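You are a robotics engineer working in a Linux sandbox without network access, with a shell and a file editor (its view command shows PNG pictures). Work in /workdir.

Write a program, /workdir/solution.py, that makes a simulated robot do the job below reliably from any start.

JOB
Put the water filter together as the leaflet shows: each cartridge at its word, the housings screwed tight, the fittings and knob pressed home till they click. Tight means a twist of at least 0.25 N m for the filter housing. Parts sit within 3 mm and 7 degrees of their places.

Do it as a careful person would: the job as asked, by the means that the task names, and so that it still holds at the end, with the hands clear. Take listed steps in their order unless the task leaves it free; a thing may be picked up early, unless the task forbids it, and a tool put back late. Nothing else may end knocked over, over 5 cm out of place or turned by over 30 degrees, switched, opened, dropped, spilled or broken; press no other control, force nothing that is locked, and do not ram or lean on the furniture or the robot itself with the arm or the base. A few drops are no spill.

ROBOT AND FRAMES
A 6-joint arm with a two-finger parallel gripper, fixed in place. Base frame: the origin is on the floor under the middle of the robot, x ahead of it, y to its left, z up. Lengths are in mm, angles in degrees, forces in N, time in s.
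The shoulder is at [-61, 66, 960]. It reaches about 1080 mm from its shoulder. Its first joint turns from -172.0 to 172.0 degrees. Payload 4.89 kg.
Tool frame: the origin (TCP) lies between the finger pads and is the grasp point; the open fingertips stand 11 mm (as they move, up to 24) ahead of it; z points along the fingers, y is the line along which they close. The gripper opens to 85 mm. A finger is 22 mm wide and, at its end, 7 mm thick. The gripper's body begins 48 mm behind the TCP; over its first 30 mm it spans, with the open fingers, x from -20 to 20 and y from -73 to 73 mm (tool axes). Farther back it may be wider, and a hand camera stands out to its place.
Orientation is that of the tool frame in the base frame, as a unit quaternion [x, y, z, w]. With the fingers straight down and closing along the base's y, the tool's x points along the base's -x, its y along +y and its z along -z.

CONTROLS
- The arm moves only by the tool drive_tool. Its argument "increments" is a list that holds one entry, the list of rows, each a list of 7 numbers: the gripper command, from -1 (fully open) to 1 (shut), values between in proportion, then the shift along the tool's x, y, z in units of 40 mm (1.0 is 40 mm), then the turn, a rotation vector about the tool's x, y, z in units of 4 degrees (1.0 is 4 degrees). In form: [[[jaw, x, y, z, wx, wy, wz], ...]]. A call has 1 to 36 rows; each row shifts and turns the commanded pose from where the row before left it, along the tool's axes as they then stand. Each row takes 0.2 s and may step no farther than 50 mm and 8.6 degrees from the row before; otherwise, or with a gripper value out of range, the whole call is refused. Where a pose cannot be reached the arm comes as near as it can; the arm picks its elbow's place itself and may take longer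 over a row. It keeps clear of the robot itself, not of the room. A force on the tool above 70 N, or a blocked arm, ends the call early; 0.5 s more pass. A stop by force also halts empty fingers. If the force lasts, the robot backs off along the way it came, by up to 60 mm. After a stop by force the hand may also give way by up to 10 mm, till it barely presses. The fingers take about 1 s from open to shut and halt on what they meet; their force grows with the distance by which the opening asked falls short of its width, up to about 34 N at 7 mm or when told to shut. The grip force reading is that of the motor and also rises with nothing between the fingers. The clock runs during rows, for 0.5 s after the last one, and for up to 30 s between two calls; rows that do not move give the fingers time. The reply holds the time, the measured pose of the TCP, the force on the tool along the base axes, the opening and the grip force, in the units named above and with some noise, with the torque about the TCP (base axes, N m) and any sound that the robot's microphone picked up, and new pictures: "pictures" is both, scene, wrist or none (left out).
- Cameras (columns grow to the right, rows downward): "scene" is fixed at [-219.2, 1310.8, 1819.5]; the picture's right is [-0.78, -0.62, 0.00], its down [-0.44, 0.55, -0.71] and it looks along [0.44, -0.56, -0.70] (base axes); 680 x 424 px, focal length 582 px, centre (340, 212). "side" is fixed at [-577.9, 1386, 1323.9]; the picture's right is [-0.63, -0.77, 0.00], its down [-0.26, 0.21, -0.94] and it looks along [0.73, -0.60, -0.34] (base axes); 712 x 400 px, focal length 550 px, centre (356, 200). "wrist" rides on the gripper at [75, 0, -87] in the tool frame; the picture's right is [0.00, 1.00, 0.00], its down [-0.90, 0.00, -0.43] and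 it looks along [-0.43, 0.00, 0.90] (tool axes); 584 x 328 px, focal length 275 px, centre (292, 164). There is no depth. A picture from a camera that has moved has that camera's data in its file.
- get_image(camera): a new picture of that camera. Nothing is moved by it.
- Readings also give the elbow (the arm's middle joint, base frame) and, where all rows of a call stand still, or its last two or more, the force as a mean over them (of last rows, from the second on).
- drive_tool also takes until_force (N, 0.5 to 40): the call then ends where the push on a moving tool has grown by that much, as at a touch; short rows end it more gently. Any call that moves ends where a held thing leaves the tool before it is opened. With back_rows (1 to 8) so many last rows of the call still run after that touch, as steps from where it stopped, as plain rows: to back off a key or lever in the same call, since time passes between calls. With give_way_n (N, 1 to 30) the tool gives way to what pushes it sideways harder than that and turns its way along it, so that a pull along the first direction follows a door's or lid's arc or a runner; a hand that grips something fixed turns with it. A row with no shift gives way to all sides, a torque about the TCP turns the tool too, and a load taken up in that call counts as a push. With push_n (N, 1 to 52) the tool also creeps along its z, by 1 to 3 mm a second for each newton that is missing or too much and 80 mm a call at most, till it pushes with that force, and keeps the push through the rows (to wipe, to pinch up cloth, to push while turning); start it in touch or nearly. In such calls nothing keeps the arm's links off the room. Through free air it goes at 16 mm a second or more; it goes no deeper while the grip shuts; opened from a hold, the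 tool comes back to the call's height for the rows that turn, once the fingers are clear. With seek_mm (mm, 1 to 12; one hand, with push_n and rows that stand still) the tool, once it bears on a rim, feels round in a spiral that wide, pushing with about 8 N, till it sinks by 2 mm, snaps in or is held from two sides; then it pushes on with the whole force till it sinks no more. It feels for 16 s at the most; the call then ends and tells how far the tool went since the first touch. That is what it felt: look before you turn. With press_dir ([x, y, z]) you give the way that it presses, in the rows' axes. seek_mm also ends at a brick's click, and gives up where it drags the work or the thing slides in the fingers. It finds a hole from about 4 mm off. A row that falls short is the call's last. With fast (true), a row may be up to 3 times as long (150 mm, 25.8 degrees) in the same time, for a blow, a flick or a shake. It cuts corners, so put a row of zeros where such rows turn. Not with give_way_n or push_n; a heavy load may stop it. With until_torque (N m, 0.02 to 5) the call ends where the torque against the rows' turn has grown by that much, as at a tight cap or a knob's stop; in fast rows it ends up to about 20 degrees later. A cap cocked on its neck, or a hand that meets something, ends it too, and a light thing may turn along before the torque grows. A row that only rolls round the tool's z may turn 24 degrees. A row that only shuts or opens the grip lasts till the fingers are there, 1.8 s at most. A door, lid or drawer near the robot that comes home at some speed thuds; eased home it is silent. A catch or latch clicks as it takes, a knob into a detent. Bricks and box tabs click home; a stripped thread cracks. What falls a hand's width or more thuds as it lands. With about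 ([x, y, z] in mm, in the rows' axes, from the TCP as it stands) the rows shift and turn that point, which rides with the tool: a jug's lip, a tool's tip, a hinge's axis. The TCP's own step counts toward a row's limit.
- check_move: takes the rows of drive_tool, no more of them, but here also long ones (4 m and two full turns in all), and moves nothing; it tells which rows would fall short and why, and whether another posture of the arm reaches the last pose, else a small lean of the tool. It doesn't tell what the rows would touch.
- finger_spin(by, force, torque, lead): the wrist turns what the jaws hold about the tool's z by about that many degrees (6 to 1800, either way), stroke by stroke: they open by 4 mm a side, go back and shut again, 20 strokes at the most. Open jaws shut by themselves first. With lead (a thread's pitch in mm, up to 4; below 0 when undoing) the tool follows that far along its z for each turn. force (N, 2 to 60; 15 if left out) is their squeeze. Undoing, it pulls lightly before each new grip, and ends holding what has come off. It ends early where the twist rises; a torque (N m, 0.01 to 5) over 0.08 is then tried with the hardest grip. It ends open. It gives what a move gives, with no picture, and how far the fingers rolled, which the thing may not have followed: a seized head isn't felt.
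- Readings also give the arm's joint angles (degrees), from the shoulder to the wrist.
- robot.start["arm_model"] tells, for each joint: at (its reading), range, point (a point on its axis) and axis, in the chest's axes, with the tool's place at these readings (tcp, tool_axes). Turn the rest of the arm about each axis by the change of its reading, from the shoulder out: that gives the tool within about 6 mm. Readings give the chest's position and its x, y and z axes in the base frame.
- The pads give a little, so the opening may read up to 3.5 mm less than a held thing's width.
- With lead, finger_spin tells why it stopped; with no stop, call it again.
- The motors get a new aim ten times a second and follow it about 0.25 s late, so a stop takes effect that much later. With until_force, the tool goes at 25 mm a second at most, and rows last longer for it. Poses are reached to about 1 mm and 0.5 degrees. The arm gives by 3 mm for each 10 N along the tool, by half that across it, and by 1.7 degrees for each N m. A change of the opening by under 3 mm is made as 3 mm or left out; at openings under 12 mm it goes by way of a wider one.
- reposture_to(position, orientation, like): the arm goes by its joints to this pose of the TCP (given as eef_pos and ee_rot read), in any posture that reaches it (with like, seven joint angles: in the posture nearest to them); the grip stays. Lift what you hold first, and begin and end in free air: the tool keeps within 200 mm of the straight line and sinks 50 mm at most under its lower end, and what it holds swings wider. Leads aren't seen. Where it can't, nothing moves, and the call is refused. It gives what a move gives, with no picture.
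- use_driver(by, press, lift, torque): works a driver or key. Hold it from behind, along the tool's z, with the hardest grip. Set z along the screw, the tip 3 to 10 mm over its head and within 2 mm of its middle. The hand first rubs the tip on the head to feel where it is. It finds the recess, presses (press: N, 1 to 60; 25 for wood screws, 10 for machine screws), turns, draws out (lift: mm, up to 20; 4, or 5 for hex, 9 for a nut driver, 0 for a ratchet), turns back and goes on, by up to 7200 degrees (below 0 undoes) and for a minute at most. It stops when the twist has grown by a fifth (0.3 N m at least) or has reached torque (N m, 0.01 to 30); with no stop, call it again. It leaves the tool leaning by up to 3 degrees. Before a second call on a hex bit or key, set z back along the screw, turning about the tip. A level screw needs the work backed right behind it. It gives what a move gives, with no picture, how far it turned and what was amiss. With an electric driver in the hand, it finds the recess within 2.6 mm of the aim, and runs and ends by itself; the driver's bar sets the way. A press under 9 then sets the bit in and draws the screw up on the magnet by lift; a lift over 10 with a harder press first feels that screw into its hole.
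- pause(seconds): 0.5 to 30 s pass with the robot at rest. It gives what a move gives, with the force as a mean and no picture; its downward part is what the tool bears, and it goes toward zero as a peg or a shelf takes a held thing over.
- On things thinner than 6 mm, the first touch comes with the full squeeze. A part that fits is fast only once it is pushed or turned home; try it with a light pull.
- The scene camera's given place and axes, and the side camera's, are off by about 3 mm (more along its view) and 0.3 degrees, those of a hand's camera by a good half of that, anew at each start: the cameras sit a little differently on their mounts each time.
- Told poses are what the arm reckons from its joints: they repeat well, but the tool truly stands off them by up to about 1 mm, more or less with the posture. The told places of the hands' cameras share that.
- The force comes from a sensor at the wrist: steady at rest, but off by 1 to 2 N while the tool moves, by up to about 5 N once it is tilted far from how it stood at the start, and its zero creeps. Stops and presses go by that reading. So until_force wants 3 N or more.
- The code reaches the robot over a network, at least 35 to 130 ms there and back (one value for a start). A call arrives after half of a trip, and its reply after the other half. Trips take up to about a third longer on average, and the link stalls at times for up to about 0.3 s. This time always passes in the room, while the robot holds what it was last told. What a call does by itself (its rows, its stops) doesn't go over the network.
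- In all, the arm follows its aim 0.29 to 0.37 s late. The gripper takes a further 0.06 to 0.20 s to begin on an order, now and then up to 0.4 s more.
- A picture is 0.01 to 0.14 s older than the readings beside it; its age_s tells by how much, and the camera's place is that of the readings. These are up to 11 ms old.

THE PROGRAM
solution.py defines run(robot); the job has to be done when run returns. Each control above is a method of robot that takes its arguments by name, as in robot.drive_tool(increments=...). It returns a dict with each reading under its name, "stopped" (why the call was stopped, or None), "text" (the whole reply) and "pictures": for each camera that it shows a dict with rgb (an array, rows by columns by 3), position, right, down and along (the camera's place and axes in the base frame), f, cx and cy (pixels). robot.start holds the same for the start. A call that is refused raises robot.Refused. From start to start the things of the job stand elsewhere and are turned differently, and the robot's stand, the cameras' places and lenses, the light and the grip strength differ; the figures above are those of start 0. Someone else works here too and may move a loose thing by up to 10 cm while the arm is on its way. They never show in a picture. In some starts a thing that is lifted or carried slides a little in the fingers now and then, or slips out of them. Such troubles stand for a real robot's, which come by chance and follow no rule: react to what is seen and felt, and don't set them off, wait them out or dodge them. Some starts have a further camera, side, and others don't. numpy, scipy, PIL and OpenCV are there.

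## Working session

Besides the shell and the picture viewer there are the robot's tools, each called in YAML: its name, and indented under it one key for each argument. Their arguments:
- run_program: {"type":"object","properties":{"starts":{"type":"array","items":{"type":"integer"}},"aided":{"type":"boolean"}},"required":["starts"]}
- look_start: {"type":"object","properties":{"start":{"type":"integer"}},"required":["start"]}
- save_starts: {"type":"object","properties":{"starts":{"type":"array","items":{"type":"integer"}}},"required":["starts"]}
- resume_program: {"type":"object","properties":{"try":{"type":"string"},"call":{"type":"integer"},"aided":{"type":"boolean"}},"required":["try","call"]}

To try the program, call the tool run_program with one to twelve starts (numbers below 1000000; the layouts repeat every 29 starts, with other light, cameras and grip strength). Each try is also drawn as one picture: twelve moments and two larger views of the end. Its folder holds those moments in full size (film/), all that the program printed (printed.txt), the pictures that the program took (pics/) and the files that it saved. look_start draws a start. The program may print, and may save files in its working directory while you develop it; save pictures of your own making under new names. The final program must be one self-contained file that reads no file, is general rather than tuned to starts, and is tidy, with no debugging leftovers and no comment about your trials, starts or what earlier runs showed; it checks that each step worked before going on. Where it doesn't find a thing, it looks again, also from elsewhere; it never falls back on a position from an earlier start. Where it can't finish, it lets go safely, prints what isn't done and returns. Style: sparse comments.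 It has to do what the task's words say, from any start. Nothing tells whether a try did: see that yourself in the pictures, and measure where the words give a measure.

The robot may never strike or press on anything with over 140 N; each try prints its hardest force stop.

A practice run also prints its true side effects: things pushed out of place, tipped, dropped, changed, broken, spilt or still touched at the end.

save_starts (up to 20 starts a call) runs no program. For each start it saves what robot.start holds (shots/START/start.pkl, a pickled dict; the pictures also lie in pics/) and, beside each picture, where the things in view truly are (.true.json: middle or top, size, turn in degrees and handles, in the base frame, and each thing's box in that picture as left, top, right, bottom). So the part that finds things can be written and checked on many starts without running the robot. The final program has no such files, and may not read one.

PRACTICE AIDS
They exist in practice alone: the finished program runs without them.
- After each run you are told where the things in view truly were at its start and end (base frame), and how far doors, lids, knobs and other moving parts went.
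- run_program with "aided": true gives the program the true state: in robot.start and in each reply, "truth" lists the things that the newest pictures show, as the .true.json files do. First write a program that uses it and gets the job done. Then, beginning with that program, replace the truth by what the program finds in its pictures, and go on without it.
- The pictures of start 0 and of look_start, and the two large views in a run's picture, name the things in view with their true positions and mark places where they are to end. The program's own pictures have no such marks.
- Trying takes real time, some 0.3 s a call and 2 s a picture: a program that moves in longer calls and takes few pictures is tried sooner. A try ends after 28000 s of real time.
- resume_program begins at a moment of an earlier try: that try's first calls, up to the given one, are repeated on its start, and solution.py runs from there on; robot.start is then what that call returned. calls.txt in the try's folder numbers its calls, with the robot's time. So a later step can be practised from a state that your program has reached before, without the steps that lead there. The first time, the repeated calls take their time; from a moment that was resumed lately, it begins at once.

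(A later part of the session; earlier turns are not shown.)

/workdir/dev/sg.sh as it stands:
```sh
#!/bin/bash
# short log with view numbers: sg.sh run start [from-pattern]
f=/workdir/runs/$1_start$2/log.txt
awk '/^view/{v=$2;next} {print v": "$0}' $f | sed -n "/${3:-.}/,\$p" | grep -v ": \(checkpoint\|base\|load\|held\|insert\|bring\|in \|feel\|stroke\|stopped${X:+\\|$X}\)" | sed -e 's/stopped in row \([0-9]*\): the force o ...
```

```bash
cd /workdir; f(){ awk "/$2/{f=1} /$3/{f=0} f" runs/034_start$1/log.txt | grep -v "^base\|^checkpoint\|^view\|^confirm\|^bring" | sed -e 's/stopped in row \([0-9]*\): the force on the tool changed by as much as was asked; the commanded pose now lies on the row.s line, as far along as the tool got/F@\1/; s/  */ /g; s/array//g' | cut -c1-${4:-130}; echo; }; f 300 "CARRY spout" "DONE spout" | head -60; grep ^SHORT runs/034_start300/log.txt | cut -c1-700; f 302 "CARRY link" "DONE link" | head -44
```

```text
CARRY spout (([114.5, 110.8, 12.5]), 'tilt', 94.1, 'yaw', 147.8) to (([130., -42., 28.]), 'tilt', 0.0, 'yaw', 45.0) seated cost 13
pick spout short 1.3 None opening 8.8 8.8 F [1.97 1.37 0.27]
held 0.65 [0.8 0.2 0.7][ 0.2 0.1 -0.3]
load spout 0.56 [ 0. -0.1 -0. ][ 0.2 -0.1 0.1] slid 0.49 [ 6.9 -0. -1.8][ 0.1 -14.9 -0. ] 
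insert spout 0 0
feel 9.3 sunk 3.2 [ 0. -0.8 -0.69]
in 1.0 F@3 [0.1 0. 1. ] ['heard: snap']
seated spout 0.58 3 [ 0.8 1.1 6.1 49.7]
CARRY spout (([129.5, -41.3, 29.1]), 'tilt', 6.1, 'yaw', 49.7) to (([130., -42., 28.]), 'tilt', 0.0, 'yaw', -0.0) seated cost 3.0 
pick spout short 0.5 None opening 8.8 8.8 F [ 0.95 -0.18 1.3 ]
held 0.48 [-0. 0.2 -0. ][-0.4 0. 0.2]
load spout 0.34 [-0. -0. -0.][-0. -0. -0.1] slid 0.72 [ 2.8 0. -14.1][ 0.5 1.9 -0.3] SLID
insert spout 0 0
SHORT [-0. 0.2 -6.4] t: 921.7 | eef_pos: [263.7, -394.5, 915.6] | ee_rot: [0.717, 0.696, -0.01, 0.01] | ft_force: [0.3, 4.4, 17.6]
feel 24.1 sunk 1.6 [ 0.44 -1.87 -11.47]
feel 14.0 sunk 0.3 [ 0.52 -1.44 -8.36]
load spout 0.59 [ 0.2 -0.2 0.1][ 0.6 0.2 -0.3] slid 0.5 [ -1.8 0.1 -14.1][0.2 8.9 0.6] 
insert spout 3 0
feel 14.1 sunk 0.5 [0.27 0.25 7.32]
load spout 0.48 [-0. -0.2 -0. ][ 0.9 -0. 0.2] slid 0.01 [ -7.4 0. -13.5][ 0. -20. 0.3] 
insert spout -3 0
feel 13.1 sunk 0.2 [-0.3 2.85 7.57]
feel 13.2 sunk 0.2 [0.28 1.54 7.19]
load spout 0.45 [0.2 0.1 0.1][-0.2 0.3 0.6] slid 0.43 [ -4.7 0. -14. ][ 0.2 -5.2 0.3] 
insert spout 0 2.8
feel 13.6 sunk 0.2 [ 0.07 -0.76 6.54]
load spout 0.35 [0.1 0.1 0.1][-0.2 0.1 0.5] slid 0.21 [-0.4 0. -6.4][ -0.2 -16. 0.5] 
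insert spout 0 -2.8
feel 13.6 sunk 0.3 [-1.09 1.25 7.76]
load spout 0.46 [0.1 0. 0.1][0.1 0.2 0.6] slid 0.52 [ 0.5 0.1 -11.2][ -0.2 -10.2 0.5] 
insert spout 0 0
feel 13.4 sunk 0.3 [0.46 0.76 7.69]
load spout 0.36 [ 0.2 -0.1 0.1][0.3 0.3 0.1] slid 0.2 [-0.4 -0. -1.3][ 0.1 -18. -0.2] 
insert spout 0.8 1.4
feel 13.3 sunk 0.3 [0.4 1.09 7.2 ]
load spout 0.33 [0.1 0. 0.1][-0.2 0.1 -0.3] slid 0.51 [ 3.5 -0.1 5.2][ 0.5 0.3 -0.7] SLID
insert spout -0.8 -1.4
feel 8.2 sunk 0.5 [-0.86 2.71 7.72]
feel 7.9 sunk 0.3 [-0.83 1.19 7.12]
feel 6.6 sunk 0.0 [-0.23 2.04 4.64]
in 6.3 F@3 [0.6 3. 2.7] ['heard: snap', 'heard: snap']
seated spout 0.68 3 [0.3 1. 0.3 1.3]
press 26 [-0.9 -0.1 5. ] F@8 [-0.5 -0.8 2.3] []
press 34 [-0.9 -0.4 1.4] F@11 [-3.1 -1.6 3.4] []
press 40 [-0.9 -0.4 1.3] F@10 [-3.2 -1.5 3.7] []
seated spout 0.51 3 [0.2 0.9 0.1 2. ]
press 26 [-0.3 0.1 4.1] F@8 [ 0. -1.4 2.6] []
press 34 [-0.6 -0.2 1.1] F@11 [-0.5 -0.6 2.7] []
press 40 [-0.6 -0.3 1. ] F@10 [-0.3 -0.3 3.4] []
seated spout 0.51 3 [0.1 0.9 0.2 1.2]
press 26 [-0.1 -0.2 5.6] F@7 [-0.1 -0.9 3.2] []
press 34 [-0.6 -0.3 1.2] F@12 [ 0. -0.7 3.6] []
press 40 [-0.6 -0.3 1.1] F@9 [-2.9 -1.4 3. ] []
seated spout 0.57 3 [0.1 0.9 0.2 1.1]

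SHORT [-0.   0.2 -6.4] t: 921.7 | eef_pos: [263.7, -394.5, 915.6] | ee_rot: [0.717, 0.696, -0.01, 0.01] | ft_force: [0.3, 4.4, 17.6] | moment: [0.28, 0.08, -0.04] | opening: 8.8 | grasp_force: 30.5 | joint angles: [-80.0, 0.1, 0.0, 125.9, 127.5, 90.4, 11.7] | elbow: [66.8, 1.2, 1384.9] | joints allow a turn about the tool's z of: [160.0, -180.0] | chest position: [-0.1, 0.4, 960.1] | chest axes: [[1.0, 0.0, 0.0001], [0.0, 1.0, -0.0003], [-0.0001, 0.0003, 1.0]]
CARRY link (([ 290. , -185.8, -0.3]), 'tilt', 0.1, 'yaw', 14.4) to (([-54., -42., 28.]), 'tilt', 0.0, 'yaw', -0.0) seated cost 2.3
pick link short 1.8 None opening 42.0 41.9 F [0.02 0.5 0.29]
held 0.62 [ 0.1 -0.2 -0.1][ 0. 0.2 -0.3]
load link 0.55 [-0. 0.2 -0. ][ 0.7 -0. -4.4] slid 0.53 [1. 0.1 0.2][ 0.6 3.9 -2.5] 
insert link 0 0
feel 9.5 sunk 0.1 [-1.58 0.7 6.87]
feel 9.5 sunk 0.1 [ 0.05 -2.32 6.28]
feel 9.5 sunk 0.0 [ 0.06 -1.59 6.55]
feel 9.4 sunk 0.1 [-1. 0.82 6.64]
feel 9.4 sunk 0.0 [0.47 4.22 6.53]
load link 0.71 [ 0. 0.3 -0. ][ 0.6 0.1 -3.4] slid 0.74 [ 1.4 0.1 -2.1][-0.2 -0.4 -5. ] 
insert link 3 0
feel 11.6 sunk 0.1 [-0.98 1.47 6.69]
load link 0.69 [ 0. 0.1 -0. ][-0. 0.1 -1.1] slid 0.74 [ 1.5 -0.2 -2.1][-0.9 -0.8 -1.8] 
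insert link -3 0
feel 10.8 sunk 0.0 [-1.67 -2.26 6.36]
feel 10.7 sunk 0.2 [ 0.18 -2.35 6.02]
feel 10.2 sunk 0.0 [ 0.5 -1.8 5.91]
load link 0.7 [ 0. -0. -0.][-0.3 0.1 -0.4] slid 0.73 [ 1.5 -0.3 -2.1][-1.1 -0.9 -1. ] 
insert link 0 2.8
feel 10.7 sunk 0.0 [-3.94 0.47 6.07]
feel 10.4 sunk -0.1 [-4.39 0.7 6.08]
feel 7.5 sunk 2.0 [-2.36 -0.81 0.25]
in 0.6 None [-3.1 0.4 0.6] []
seated link 0.5 1 [ 0. 0.6 0.3 -0.9]
seated link 0.5 1 [ 0. 0.6 0.3 -0.8]
press 34 [ 0.3 -1. 1.4] F@17 [-0.5 0.3 4.3] []
seated link 0.51 1 [ 0. -0. 0.3 -2. ]
CARRY link (([376.2, -53.5, -0. ]), 'tilt', 0.1, 'yaw', 5.6) to (([ 54., -42., 28.]), 'tilt', 0.0, 'yaw', 0.0) seated cost 2.3 gap
pick link short 1.5 None opening 42.0 41.9 F [-0.33 0.36 0.64]
held 0.57 [-0.3 -0.2 -0.1][0. 0.2 0.3]
load link 0.71 [0.1 0. 0. ][0. 0.2 0.2] slid 0.72 [ 1.6 0.1 -2. ][ 0.3 -0.9 0.3] 
insert link 0 0
in -0.2 None [-0.1 0.3 1.1] []
seated link 0.53 1 [ 0.1 -0.1 0.4 0.4]
seated link 0.51 1 [ 0.1 -0. 0.3 -0. ]
press 34 [ 0.4 -1.3 1.7] F@15 [0.2 0.5 2.9] []
seated link 0.51 1 [ 0. -0. 0.3 0.2]
```

run_program:
  starts: [313,314,316,318,303,305,297,307]

```text
start 313: the program ran to its end; ended at 935 s after 335 calls; force stops 0; side effects: none; picture: runs/035_start313/film.png
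truly, at the start (base frame, mm): filter base middle [410.0, -527.0, 767.0], turned -180.0 degrees; housing seal middle [503.0, -387.0, 755.0], turned -177.0 degrees; silt cartridge middle [682.0, -694.0, 783.0], turned -171.0 degrees; housing seal middle [415.0, -391.0, 755.0], turned -177.0 degrees; carbon cartridge middle [620.0, -397.0, 783.0], turned -31.0 degrees; housing seal middle [327.0, -395.0, 755.0], turned -177.0 degrees; mineral cartridge middle [582.0, -658.0, 783.0], turned 158.0 degrees; link tube middle [388.0, -664.0, 763.0], turned -115.0 degrees; link tube middle [50.0, -583.0, 763.0], turned -39.0 degrees; filter housing middle [719.0, -408.0, 768.0], turned 109.0 degrees; filter housing middle [674.0, -527.0, 768.0], turned 167.0 degrees; filter housing middle [681.0, -618.0, 789.0], turned 178.0 degrees; inlet elbow middle [283.0, -665.0, 748.0], turned -106.0 degrees; drain stopper middle [180.0, -694.0, 748.0], turned 83.0 degrees; pressure gauge middle [254.0, -351.0, 758.0], turned 166.0 degrees; filter spout middle [123.0, -363.0, 749.0], turned 139.0 degrees
truly, at the end (base frame, mm): filter base middle [410.0, -526.0, 767.0], turned 180.0 degrees; housing seal middle [496.0, -559.0, 771.0], turned 168.0 degrees; silt cartridge middle [496.0, -558.0, 811.0], turned -172.0 degrees; housing seal middle [411.0, -559.0, 771.0], turned 169.0 degrees; carbon cartridge middle [410.0, -558.0, 811.0], turned -76.0 degrees; housing seal middle [325.0, -559.0, 771.0], turned 154.0 degrees; mineral cartridge middle [324.0, -558.0, 811.0], turned 128.0 degrees; link tube middle [465.0, -484.0, 791.0], turned 0.0 degrees; link tube middle [357.0, -484.0, 791.0], turned 0.0 degrees; filter housing middle [324.0, -558.0, 823.0], turned 101.0 degrees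; filter housing middle [410.0, -558.0, 823.0], turned 106.0 degrees; filter housing middle [496.0, -559.0, 823.0], turned 139.0 degrees; inlet elbow middle [549.0, -484.0, 787.0], turned -177.0 degrees; drain stopper middle [510.0, -485.0, 782.0], turned 32.0 degrees; pressure gauge middle [410.0, -484.0, 786.0], turned 180.0 degrees; filter spout middle [280.0, -465.0, 832.0], turned 179.0 degrees
The water filter is assembled.

start 314: the program ran to its end; ended at 1034 s after 363 calls; force stops 0; side effects: none; picture: runs/035_start314/film.png
truly, at the start (base frame, mm): filter base middle [445.0, -574.0, 767.0], turned 180.0 degrees; housing seal middle [591.0, -423.0, 755.0], turned 176.0 degrees; silt cartridge middle [514.0, -694.0, 783.0], turned -45.0 degrees; housing seal middle [503.0, -417.0, 755.0], turned 176.0 degrees; carbon cartridge middle [670.0, -450.0, 783.0], turned 159.0 degrees; housing seal middle [415.0, -410.0, 755.0], turned 176.0 degrees; mineral cartridge middle [665.0, -557.0, 783.0], turned -171.0 degrees; link tube middle [250.0, -421.0, 763.0], turned -54.0 degrees; link tube middle [445.0, -685.0, 763.0], turned -65.0 degrees; filter housing middle [755.0, -445.0, 789.0], turned 176.0 degrees; filter housing middle [762.0, -563.0, 768.0], turned 6.0 degrees; filter housing middle [749.0, -722.0, 768.0], turned 149.0 degrees; inlet elbow middle [112.0, -567.0, 748.0], turned -148.0 degrees; drain stopper middle [296.0, -719.0, 748.0], turned -102.0 degrees; pressure gauge middle [305.0, -443.0, 758.0], turned -171.0 degrees; filter spout middle [162.0, -446.0, 749.0], turned 119.0 degrees
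truly, at the end (base frame, mm): filter base middle [444.0, -574.0, 767.0], turned 179.0 degrees; housing seal middle [357.0, -605.0, 771.0], turned -171.0 degrees; silt cartridge middle [529.0, -607.0, 811.0], turned -15.0 degrees; housing seal middle [529.0, -607.0, 771.0], turned 174.0 degrees; carbon cartridge middle [443.0, -606.0, 811.0], turned 129.0 degrees; housing seal middle [443.0, -606.0, 771.0], turned -174.0 degrees; mineral cartridge middle [357.0, -606.0, 811.0], turned -156.0 degrees; link tube middle [390.0, -532.0, 791.0], turned -1.0 degrees; link tube middle [497.0, -533.0, 791.0], turned 180.0 degrees; filter housing middle [357.0, -605.0, 823.0], turned 108.0 degrees; filter housing middle [443.0, -606.0, 823.0], turned 98.0 degrees; filter housing middle [529.0, -607.0, 823.0], turned 51.0 degrees; inlet elbow middle [582.0, -534.0, 787.0], turned 179.0 degrees; drain stopper middle [544.0, -533.0, 782.0], turned 13.0 degrees; pressure gauge middle [444.0, -532.0, 786.0], turned -180.0 degrees; filter spout middle [313.0, -512.0, 832.0], turned 180.0 degrees
The water filter is assembled.

start 316: the program ran to its end; ended at 964 s after 341 calls; force stops 0; side effects: none; picture: runs/035_start316/film.png
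truly, at the start (base frame, mm): filter base middle [415.0, 519.0, 767.0], turned -89.0 degrees; housing seal middle [262.0, 631.0, 755.0], turned -91.0 degrees; silt cartridge middle [537.0, 699.0, 783.0], turned -116.0 degrees; housing seal middle [260.0, 543.0, 755.0], turned -91.0 degrees; carbon cartridge middle [305.0, 728.0, 783.0], turned -86.0 degrees; housing seal middle [259.0, 455.0, 755.0], turned -91.0 degrees; mineral cartridge middle [545.0, 607.0, 783.0], turned -94.0 degrees; link tube middle [491.0, 166.0, 763.0], turned -125.0 degrees; link tube middle [249.0, 351.0, 763.0], turned 91.0 degrees; filter housing middle [266.0, 815.0, 789.0], turned -109.0 degrees; filter housing middle [434.0, 839.0, 768.0], turned -76.0 degrees; filter housing middle [576.0, 799.0, 768.0], turned -131.0 degrees; inlet elbow middle [572.0, 530.0, 748.0], turned -156.0 degrees; drain stopper middle [581.0, 334.0, 748.0], turned 155.0 degrees; pressure gauge middle [561.0, 451.0, 758.0], turned -122.0 degrees; filter spout middle [288.0, 239.0, 749.0], turned -168.0 degrees
truly, at the end (base frame, mm): filter base middle [414.0, 518.0, 767.0], turned -89.0 degrees; housing seal middle [445.0, 605.0, 771.0], turned -134.0 degrees; silt cartridge middle [444.0, 604.0, 811.0], turned -130.0 degrees; housing seal middle [447.0, 519.0, 771.0], turned -121.0 degrees; carbon cartridge middle [446.0, 518.0, 811.0], turned -115.0 degrees; housing seal middle [449.0, 432.0, 771.0], turned -89.0 degrees; mineral cartridge middle [447.0, 432.0, 811.0], turned -94.0 degrees; link tube middle [373.0, 463.0, 791.0], turned 91.0 degrees; link tube middle [371.0, 571.0, 791.0], turned 91.0 degrees; filter housing middle [448.0, 432.0, 823.0], turned -160.0 degrees; filter housing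 middle [445.0, 604.0, 823.0], turned -174.0 degrees; filter housing middle [446.0, 518.0, 823.0], turned -159.0 degrees; inlet elbow middle [370.0, 655.0, 787.0], turned -90.0 degrees; drain stopper middle [370.0, 617.0, 782.0], turned 178.0 degrees; pressure gauge middle [372.0, 517.0, 786.0], turned -88.0 degrees; filter spout middle [356.0, 385.0, 832.0], turned -89.0 degrees
The water filter is assembled.

start 318: the program ran to its end; ended at 802 s after 244 calls; force stops 0; side effects: purifier housing0 on the floor; picture: runs/035_start318/film.png
truly, at the start (base frame, mm): filter base middle [502.0, -516.0, 767.0], turned -177.0 degrees; housing seal middle [638.0, -385.0, 755.0], turned -179.0 degrees; silt cartridge middle [690.0, -653.0, 783.0], turned 148.0 degrees; housing seal middle [550.0, -387.0, 755.0], turned -179.0 degrees; carbon cartridge middle [718.0, -375.0, 783.0], turned 163.0 degrees; housing seal middle [462.0, -389.0, 755.0], turned -179.0 degrees; mineral cartridge middle [703.0, -499.0, 783.0], turned 175.0 degrees; link tube middle [303.0, -674.0, 763.0], turned 127.0 degrees; link tube middle [144.0, -484.0, 763.0], turned 11.0 degrees; filter housing middle [818.0, -397.0, 789.0], turned 170.0 degrees; filter housing middle [802.0, -494.0, 768.0], turned -155.0 degrees; filter housing middle [817.0, -638.0, 768.0], turned -104.0 degrees; inlet elbow middle [345.0, -362.0, 748.0], turned -57.0 degrees; drain stopper middle [568.0, -666.0, 748.0], turned -15.0 degrees; pressure gauge middle [263.0, -334.0, 758.0], turned -175.0 degrees; filter spout middle [147.0, -377.0, 749.0], turned -25.0 degrees
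truly, at the end (base frame, mm): filter base middle [502.0, -516.0, 767.0], turned -177.0 degrees; housing seal middle [417.0, -553.0, 771.0], turned 162.0 degrees; silt cartridge middle [590.0, -544.0, 811.0], turned 163.0 degrees; housing seal middle [589.0, -544.0, 771.0], turned -177.0 degrees; carbon cartridge middle [504.0, -548.0, 811.0], turned 164.0 degrees; housing seal middle [504.0, -549.0, 771.0], turned -178.0 degrees; mineral cartridge middle [418.0, -553.0, 811.0], turned 178.0 degrees; link tube middle [303.0, -674.0, 763.0], turned 127.0 degrees; link tube middle [144.0, -484.0, 763.0], turned 11.0 degrees; filter housing middle [660.0, -563.0, 29.0], turned -11.0 degrees; filter housing middle [504.0, -548.0, 823.0], turned -91.0 degrees; filter housing middle [590.0, -544.0, 823.0], turned 102.0 degrees; inlet elbow middle [345.0, -362.0, 748.0], turned -57.0 degrees; drain stopper middle [568.0, -666.0, 748.0], turned -15.0 degrees; pressure gauge middle [263.0, -334.0, 758.0], turned -175.0 degrees; filter spout middle [147.0, -377.0, 749.0], turned -25.0 degrees
Stopped: no housing was found
Not done: housing, link, link, stopper, elbow, gauge, knob, spout

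start 303: the program ran to its end; ended at 1519 s after 483 calls; force stops 0; side effects: none; picture: runs/035_start303/film.png
truly, at the start (base frame, mm): filter base middle [554.0, -552.0, 767.0], turned -178.0 degrees; housing seal middle [643.0, -429.0, 755.0], turned -180.0 degrees; silt cartridge middle [579.0, -692.0, 783.0], turned -83.0 degrees; housing seal middle [555.0, -430.0, 755.0], turned -180.0 degrees; carbon cartridge middle [748.0, -429.0, 783.0], turned 2.0 degrees; housing seal middle [467.0, -430.0, 755.0], turned -180.0 degrees; mineral cartridge middle [752.0, -539.0, 783.0], turned 100.0 degrees; link tube middle [339.0, -739.0, 763.0], turned -30.0 degrees; link tube middle [311.0, -399.0, 763.0], turned -49.0 degrees; filter housing middle [855.0, -479.0, 768.0], turned -164.0 degrees; filter housing middle [855.0, -576.0, 789.0], turned 157.0 degrees; filter housing middle [793.0, -692.0, 768.0], turned -138.0 degrees; inlet elbow middle [193.0, -596.0, 748.0], turned 132.0 degrees; drain stopper middle [250.0, -781.0, 748.0], turned 63.0 degrees; pressure gauge middle [412.0, -739.0, 758.0], turned 157.0 degrees; filter spout middle [192.0, -484.0, 749.0], turned 13.0 degrees
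truly, at the end (base frame, mm): filter base middle [554.0, -551.0, 767.0], turned -179.0 degrees; housing seal middle [641.0, -580.0, 771.0], turned 148.0 degrees; silt cartridge middle [642.0, -580.0, 811.0], turned -53.0 degrees; housing seal middle [556.0, -582.0, 771.0], turned -165.0 degrees; carbon cartridge middle [556.0, -582.0, 811.0], turned -28.0 degrees; housing seal middle [470.0, -585.0, 771.0], turned -151.0 degrees; mineral cartridge middle [469.0, -585.0, 811.0], turned 130.0 degrees; link tube middle [500.0, -510.0, 791.0], turned 2.0 degrees; link tube middle [606.0, -507.0, 791.0], turned -178.0 degrees; filter housing middle [469.0, -585.0, 823.0], turned -123.0 degrees; filter housing middle [641.0, -580.0, 823.0], turned 151.0 degrees; filter housing middle [555.0, -583.0, 823.0], turned 160.0 degrees; inlet elbow middle [692.0, -505.0, 787.0], turned -177.0 degrees; drain stopper middle [653.0, -506.0, 782.0], turned 22.0 degrees; pressure gauge middle [553.0, -509.0, 786.0], turned -178.0 degrees; filter spout middle [405.0, -495.0, 832.0], turned -126.0 degrees
Stopped: time
Not done: spout

start 305: the program ran to its end; ended at 815 s after 294 calls; force stops 0; side effects: none; picture: runs/035_start305/film.png
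truly, at the start (base frame, mm): filter base middle [478.0, 453.0, 767.0], turned -93.0 degrees; housing seal middle [328.0, 559.0, 755.0], turned -97.0 degrees; silt cartridge middle [622.0, 589.0, 783.0], turned -149.0 degrees; housing seal middle [318.0, 472.0, 755.0], turned -97.0 degrees; carbon cartridge middle [399.0, 698.0, 783.0], turned 167.0 degrees; housing seal middle [307.0, 385.0, 755.0], turned -97.0 degrees; mineral cartridge middle [562.0, 676.0, 783.0], turned -127.0 degrees; link tube middle [605.0, 433.0, 763.0], turned 52.0 degrees; link tube middle [714.0, 107.0, 763.0], turned -73.0 degrees; filter housing middle [391.0, 775.0, 768.0], turned -10.0 degrees; filter housing middle [475.0, 747.0, 789.0], turned -90.0 degrees; filter housing middle [680.0, 755.0, 768.0], turned -29.0 degrees; inlet elbow middle [415.0, 45.0, 748.0], turned 147.0 degrees; drain stopper middle [472.0, 108.0, 748.0], turned 169.0 degrees; pressure gauge middle [299.0, 295.0, 758.0], turned 83.0 degrees; filter spout middle [645.0, 242.0, 749.0], turned -141.0 degrees
truly, at the end (base frame, mm): filter base middle [479.0, 453.0, 767.0], turned -93.0 degrees; housing seal middle [515.0, 537.0, 771.0], turned -112.0 degrees; silt cartridge middle [515.0, 537.0, 811.0], turned -164.0 degrees; housing seal middle [511.0, 452.0, 771.0], turned -125.0 degrees; carbon cartridge middle [511.0, 452.0, 811.0], turned 122.0 degrees; housing seal middle [506.0, 366.0, 771.0], turned -124.0 degrees; mineral cartridge middle [506.0, 366.0, 811.0], turned -172.0 degrees; link tube middle [439.0, 509.0, 791.0], turned -93.0 degrees; link tube middle [434.0, 400.0, 791.0], turned -93.0 degrees; filter housing middle [515.0, 537.0, 823.0], turned -9.0 degrees; filter housing middle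 [510.0, 451.0, 823.0], turned -141.0 degrees; filter housing middle [506.0, 366.0, 823.0], turned -145.0 degrees; inlet elbow middle [443.0, 593.0, 787.0], turned -93.0 degrees; drain stopper middle [441.0, 555.0, 782.0], turned 103.0 degrees; pressure gauge middle [437.0, 455.0, 786.0], turned -92.0 degrees; filter spout middle [411.0, 326.0, 832.0], turned -94.0 degrees
The water filter is assembled.

start 297: the program ran to its end; ended at 960 s after 335 calls; force stops 0; side effects: none; picture: runs/035_start297/film.png
truly, at the start (base frame, mm): filter base middle [413.0, 492.0, 767.0], turned -88.0 degrees; housing seal middle [265.0, 524.0, 755.0], turned -85.0 degrees; silt cartridge middle [558.0, 609.0, 783.0], turned -2.0 degrees; housing seal middle [272.0, 436.0, 755.0], turned -85.0 degrees; carbon cartridge middle [303.0, 685.0, 783.0], turned -105.0 degrees; housing seal middle [279.0, 349.0, 755.0], turned -85.0 degrees; mineral cartridge middle [432.0, 715.0, 783.0], turned -57.0 degrees; link tube middle [578.0, 290.0, 763.0], turned -147.0 degrees; link tube middle [473.0, 105.0, 763.0], turned 17.0 degrees; filter housing middle [319.0, 799.0, 768.0], turned -20.0 degrees; filter housing middle [432.0, 794.0, 789.0], turned -70.0 degrees; filter housing middle [549.0, 802.0, 789.0], turned -118.0 degrees; inlet elbow middle [279.0, 249.0, 748.0], turned 79.0 degrees; drain stopper middle [565.0, 534.0, 748.0], turned 58.0 degrees; pressure gauge middle [479.0, 298.0, 766.0], turned -90.0 degrees; filter spout middle [540.0, 428.0, 749.0], turned 37.0 degrees
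truly, at the end (base frame, mm): filter base middle [412.0, 492.0, 767.0], turned -88.0 degrees; housing seal middle [441.0, 579.0, 771.0], turned -86.0 degrees; silt cartridge middle [440.0, 580.0, 811.0], turned 28.0 degrees; housing seal middle [445.0, 493.0, 771.0], turned -65.0 degrees; carbon cartridge middle [444.0, 493.0, 811.0], turned -105.0 degrees; housing seal middle [448.0, 408.0, 771.0], turned -70.0 degrees; mineral cartridge middle [448.0, 407.0, 811.0], turned -105.0 degrees; link tube middle [368.0, 544.0, 791.0], turned -88.0 degrees; link tube middle [373.0, 437.0, 791.0], turned 92.0 degrees; filter housing middle [448.0, 408.0, 823.0], turned 80.0 degrees; filter housing middle [444.0, 494.0, 823.0], turned -75.0 degrees; filter housing middle [441.0, 579.0, 823.0], turned -153.0 degrees; inlet elbow middle [364.0, 629.0, 787.0], turned -86.0 degrees; drain stopper middle [366.0, 590.0, 782.0], turned 103.0 degrees; pressure gauge middle [370.0, 490.0, 786.0], turned -88.0 degrees; filter spout middle [357.0, 359.0, 832.0], turned -88.0 degrees
The water filter is assembled.

start 307: the program ran to its end; ended at 1311 s after 462 calls; force stops 0; side effects: none; picture: runs/035_start307/film.png
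truly, at the start (base frame, mm): filter base middle [441.0, 504.0, 767.0], turned -88.0 degrees; housing seal middle [300.0, 634.0, 755.0], turned -100.0 degrees; silt cartridge middle [519.0, 704.0, 783.0], turned 2.0 degrees; housing seal middle [284.0, 547.0, 755.0], turned -100.0 degrees; carbon cartridge middle [325.0, 716.0, 783.0], turned -7.0 degrees; housing seal middle [268.0, 461.0, 755.0], turned -100.0 degrees; mineral cartridge middle [387.0, 719.0, 783.0], turned 16.0 degrees; link tube middle [527.0, 126.0, 763.0], turned -76.0 degrees; link tube middle [559.0, 336.0, 763.0], turned -178.0 degrees; filter housing middle [314.0, 798.0, 789.0], turned -79.0 degrees; filter housing middle [412.0, 810.0, 789.0], turned -89.0 degrees; filter housing middle [580.0, 871.0, 768.0], turned -27.0 degrees; inlet elbow middle [305.0, 161.0, 748.0], turned -62.0 degrees; drain stopper middle [550.0, 429.0, 748.0], turned 59.0 degrees; pressure gauge middle [567.0, 486.0, 758.0], turned -91.0 degrees; filter spout middle [269.0, 316.0, 756.0], turned -108.0 degrees
truly, at the end (base frame, mm): filter base middle [441.0, 505.0, 767.0], turned -88.0 degrees; housing seal middle [476.0, 420.0, 771.0], turned -32.0 degrees; silt cartridge middle [471.0, 592.0, 811.0], turned 32.0 degrees; housing seal middle [471.0, 591.0, 771.0], turned -60.0 degrees; carbon cartridge middle [473.0, 506.0, 811.0], turned -23.0 degrees; housing seal middle [474.0, 505.0, 771.0], turned -88.0 degrees; mineral cartridge middle [476.0, 420.0, 811.0], turned 16.0 degrees; link tube middle [401.0, 450.0, 791.0], turned 92.0 degrees; link tube middle [398.0, 558.0, 791.0], turned 92.0 degrees; filter housing middle [471.0, 592.0, 823.0], turned -69.0 degrees; filter housing middle [473.0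, 506.0, 823.0], turned -98.0 degrees; filter housing middle [476.0, 420.0, 823.0], turned -21.0 degrees; inlet elbow middle [395.0, 642.0, 787.0], turned -85.0 degrees; drain stopper middle [396.0, 604.0, 782.0], turned -167.0 degrees; pressure gauge middle [399.0, 504.0, 786.0], turned -88.0 degrees; filter spout middle [384.0, 373.0, 832.0], turned -91.0 degrees
The water filter is assembled.
```

```bash
cd /workdir; ls runs | tail -12; wc -l src/*.py; cd dev; X=confirm W=190 ./sg.sh 035 318
```

```text
034_start305
034_start309
034_start310
034_start312
035_start297
035_start303
035_start305
035_start307
035_start313
035_start314
035_start316
035_start318
   216 src/a_geom.py
   103 src/b_hand.py
   261 src/c_view.py
   149 src/d_arm.py
   147 src/e_parts.py
   348 src/f_find.py
   221 src/g_space.py
   214 src/h_plan.py
   271 src/i_bench.py
   612 src/j_job.py
  2542 total
12: survey [(leaf, 1.0), (bloc, 0.63), (rack, 0.41), (hous, 0.67), (hous, 0.53), (hous, 0.57), (mine, 0.47), (carb, 0.66), (silt, 0.77), (seal, 0.73), (seal, 0.72), (seal, 0.71), (link, 0.65
14: admit mineral 0.43 True ([-200, -7, 0. ]) t 0 y -0.1)
14: CARRY seal ([-54. , -126, 12. ]) t 0 y 0.0) to ([-86, 32, 28]) t 0 y 0.0) seated cost 11.6 gape 24.5 tilts [0. 0]
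16: pick seal short 0.8 None opening 6.3 6.5 F [-0.04 0.05 -0]
19: seated seal 0.47 1 [0.2 2.5 0.2 0. ]
19: DONE seal 101.3
19: CARRY seal ([33, -129. , 12]) t 0 y 0.0) to ([0, 32, 28]) t 0 y 0.0) seated cost 11.6 gape 24.5 tilts [0. 0]
21: pick seal short 0.5 None opening 6.3 6.5 F [-0.01 -0.25 -0]
24: seated seal 0.55 1 [0.1 1.9 0.1 0. ]
24: DONE seal 121.5
24: CARRY seal ([-141, -124. , 12. ]) t 0 y 0.1) to ([86, 32, 28]) t 0 y -15.0) seated cost 11.6 gape 24.5 tilts [0. 0]
26: pick seal short 0.5 None opening 6.3 6.5 F [0.23 -0.01 -0]
29: seated seal 0.52 1 [0.2 0.2 0.2 0. ]
29: DONE seal 142.5
29: CARRY silt ([-180, 146, -0]) t 0 y -0.1) to ([-86, 32, 28]) t 0 y 15.0) seated cost 1.4 gape 55.0 tilts [15. 15]
31: pick silt short 0.4 None opening 37.1 37 F [1.09 0.18 0]
34: seated silt 0.72 1 [0. -0. 0.1 0. ]
34: DONE silt 169.6
34: CARRY carbon ([-222, -131, 0. ]) t 0 y 0.0) to ([0, 32, 28]) t 0 y -0.0) seated cost 1.2 gape 55.0 tilts [0. 0]
36: pick carbon short 0.5 None opening 37.1 37 F [0.13 -0.37 0]
39: seated carbon 0.84 1 [0. -0.1 0.5 0. ]
39: DONE carbon 197.2
39: CARRY mineral ([-201, -7, -0]) t 0 y -0.1) to ([86, 32, 28]) t 0 y -15.0) seated cost 1.2 gape 55.0 tilts [0. 0]
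41: pick mineral short 0.6 None opening 37.1 37 F [0.01 0.07 -0]
42: dropped stopped in row 6: the held thing left the tool; the commanded pose is now the measured one 3.8 []
42: seek mineral [679.4 -455. 900]
46: admit mineral 0.47 True ([-193, -25. , -0]) t 0 y 0.0)
46: REVIEW
56: shares [(rack, 0.41), (mine, 0.44)]
58: admit mineral 0.49 True ([-193, -25, -0. ]) t 0 y 0.1)
58: CARRY mineral ([-193, -25, -0. ]) t 0 y 0.1) to ([86, 32, 28]) t 0 y -0.0) seated cost 1.2 gape 55.0 tilts [0. 0]
60: pick mineral short 0.5 None opening 36.8 37 F [-0.17 -0.45 -0]
63: seated mineral 0.55 1 [0. 0.3 0.6 0. ]
63: DONE mineral 301.1
63: CARRY housing ([-256, 10, 27]) t 90 y -158.2) to ([-271, -40, 27]) t 90 y 45.0) aside cost 11.1 gape 74.3 tilts [15. 15]
65: pick housing short 1.0 None opening 53.9 56.3 F [-0.84 0.45 -0]
66: dropped stopped in row 10: the held thing left the tool; the commanded pose is now the measured one 38.1 []
66: seek housing [794. -494.8 809]
70: admit housing 0.57 True ([-286, 54, 27]) t 89 y -115.1)
70: REVIEW
80: shares [(rack, 0.41)]
80: CARRY housing ([-285, 53, 27]) t 90 y -115.1) to ([-280, 28, 27]) t 89 y -45.0) aside cost 12.0 gape 74.3 tilts [0. 0]
82: pick housing short 0.4 None opening 56.3 56.3 F [0.28 0. 0]
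85: CARRY housing ([-280, 29, 27]) t 89 y -45.3) to ([-0, 32, 40]) t 0 y -120.0) seated cost 3.7 gape 74.3 tilts [38. 52]
87: pick housing short 0.7 None opening 56.3 56.3 F [1.6 0.64 0]
90: seated housing 0.56 1 [0. 1.4 0.3 0. ]
91: seated housing 0.64 1 [0. 1.5 0.3 0. ]
92: seated housing 0.54 1 [0. 0.8 0.6 0. ]
92: DONE housing 484.1
92: CARRY housing ([-296. , 184, 27]) t 90 y -106.5) to ([-86, 32, 40]) t 0 y 105.0) seated cost 8.3 gape 74.3 tilts [33. 60]
94: pick housing short 2.4 None opening 56.0 56.3 F [2.34 0.47 0]
97: seated housing 0.55 1 [0.1 -1.2 0.7 0. ]
98: seated housing 0.63 1 [0.1 1.2 0.4 0. ]
99: seated housing 0.5 1 [0. 0.1 0.6 0. ]
99: DONE housing 581.5
99: CARRY housing ([-322, -102, -0]) t 0 y -0.3) to ([86, 32, 40]) t 0 y -15.0) seated cost 1.5 gape 74.3 tilts [0. 0]
101: pick housing short 0.4 None opening 56.7 56.3 F [0.08 -0.1 -0]
102: dropped stopped in row 7: the held thing left the tool; the commanded pose is now the measured one 14.3 [heard: thud]
102: seek housing [818. -396. 985]
124: REVIEW
134: shares [(rack, 0.41)]
134: seek housing None
```

```bash
cd /workdir; ls runs/035_start318 runs/035_start318/film; grep -n -A12 "CARRY housing (\[-322" runs/035_start318/log.txt | cut -c1-260; tail -30 runs/035_start318/printed.txt | cut -c1-300
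```

```text
runs/035_start318:
calls.txt
film
film.png
log.txt
pics
printed.txt
solution.py
state00.pkl
state01.pkl
state02.pkl
state03.pkl
state04.pkl
state05.pkl
state06.pkl
state07.pkl
state08.pkl

runs/035_start318/film:
00_0s.png
01_23s.png
02_84s.png
03_114s.png
04_148s.png
05_189s.png
06_250s.png
07_311s.png
08_395s.png
09_518s.png
10_645s.png
11_802s.png
Stopped: no housing was found
Not done: housing, link, link, stopper, elbow, gauge, knob, spout
```

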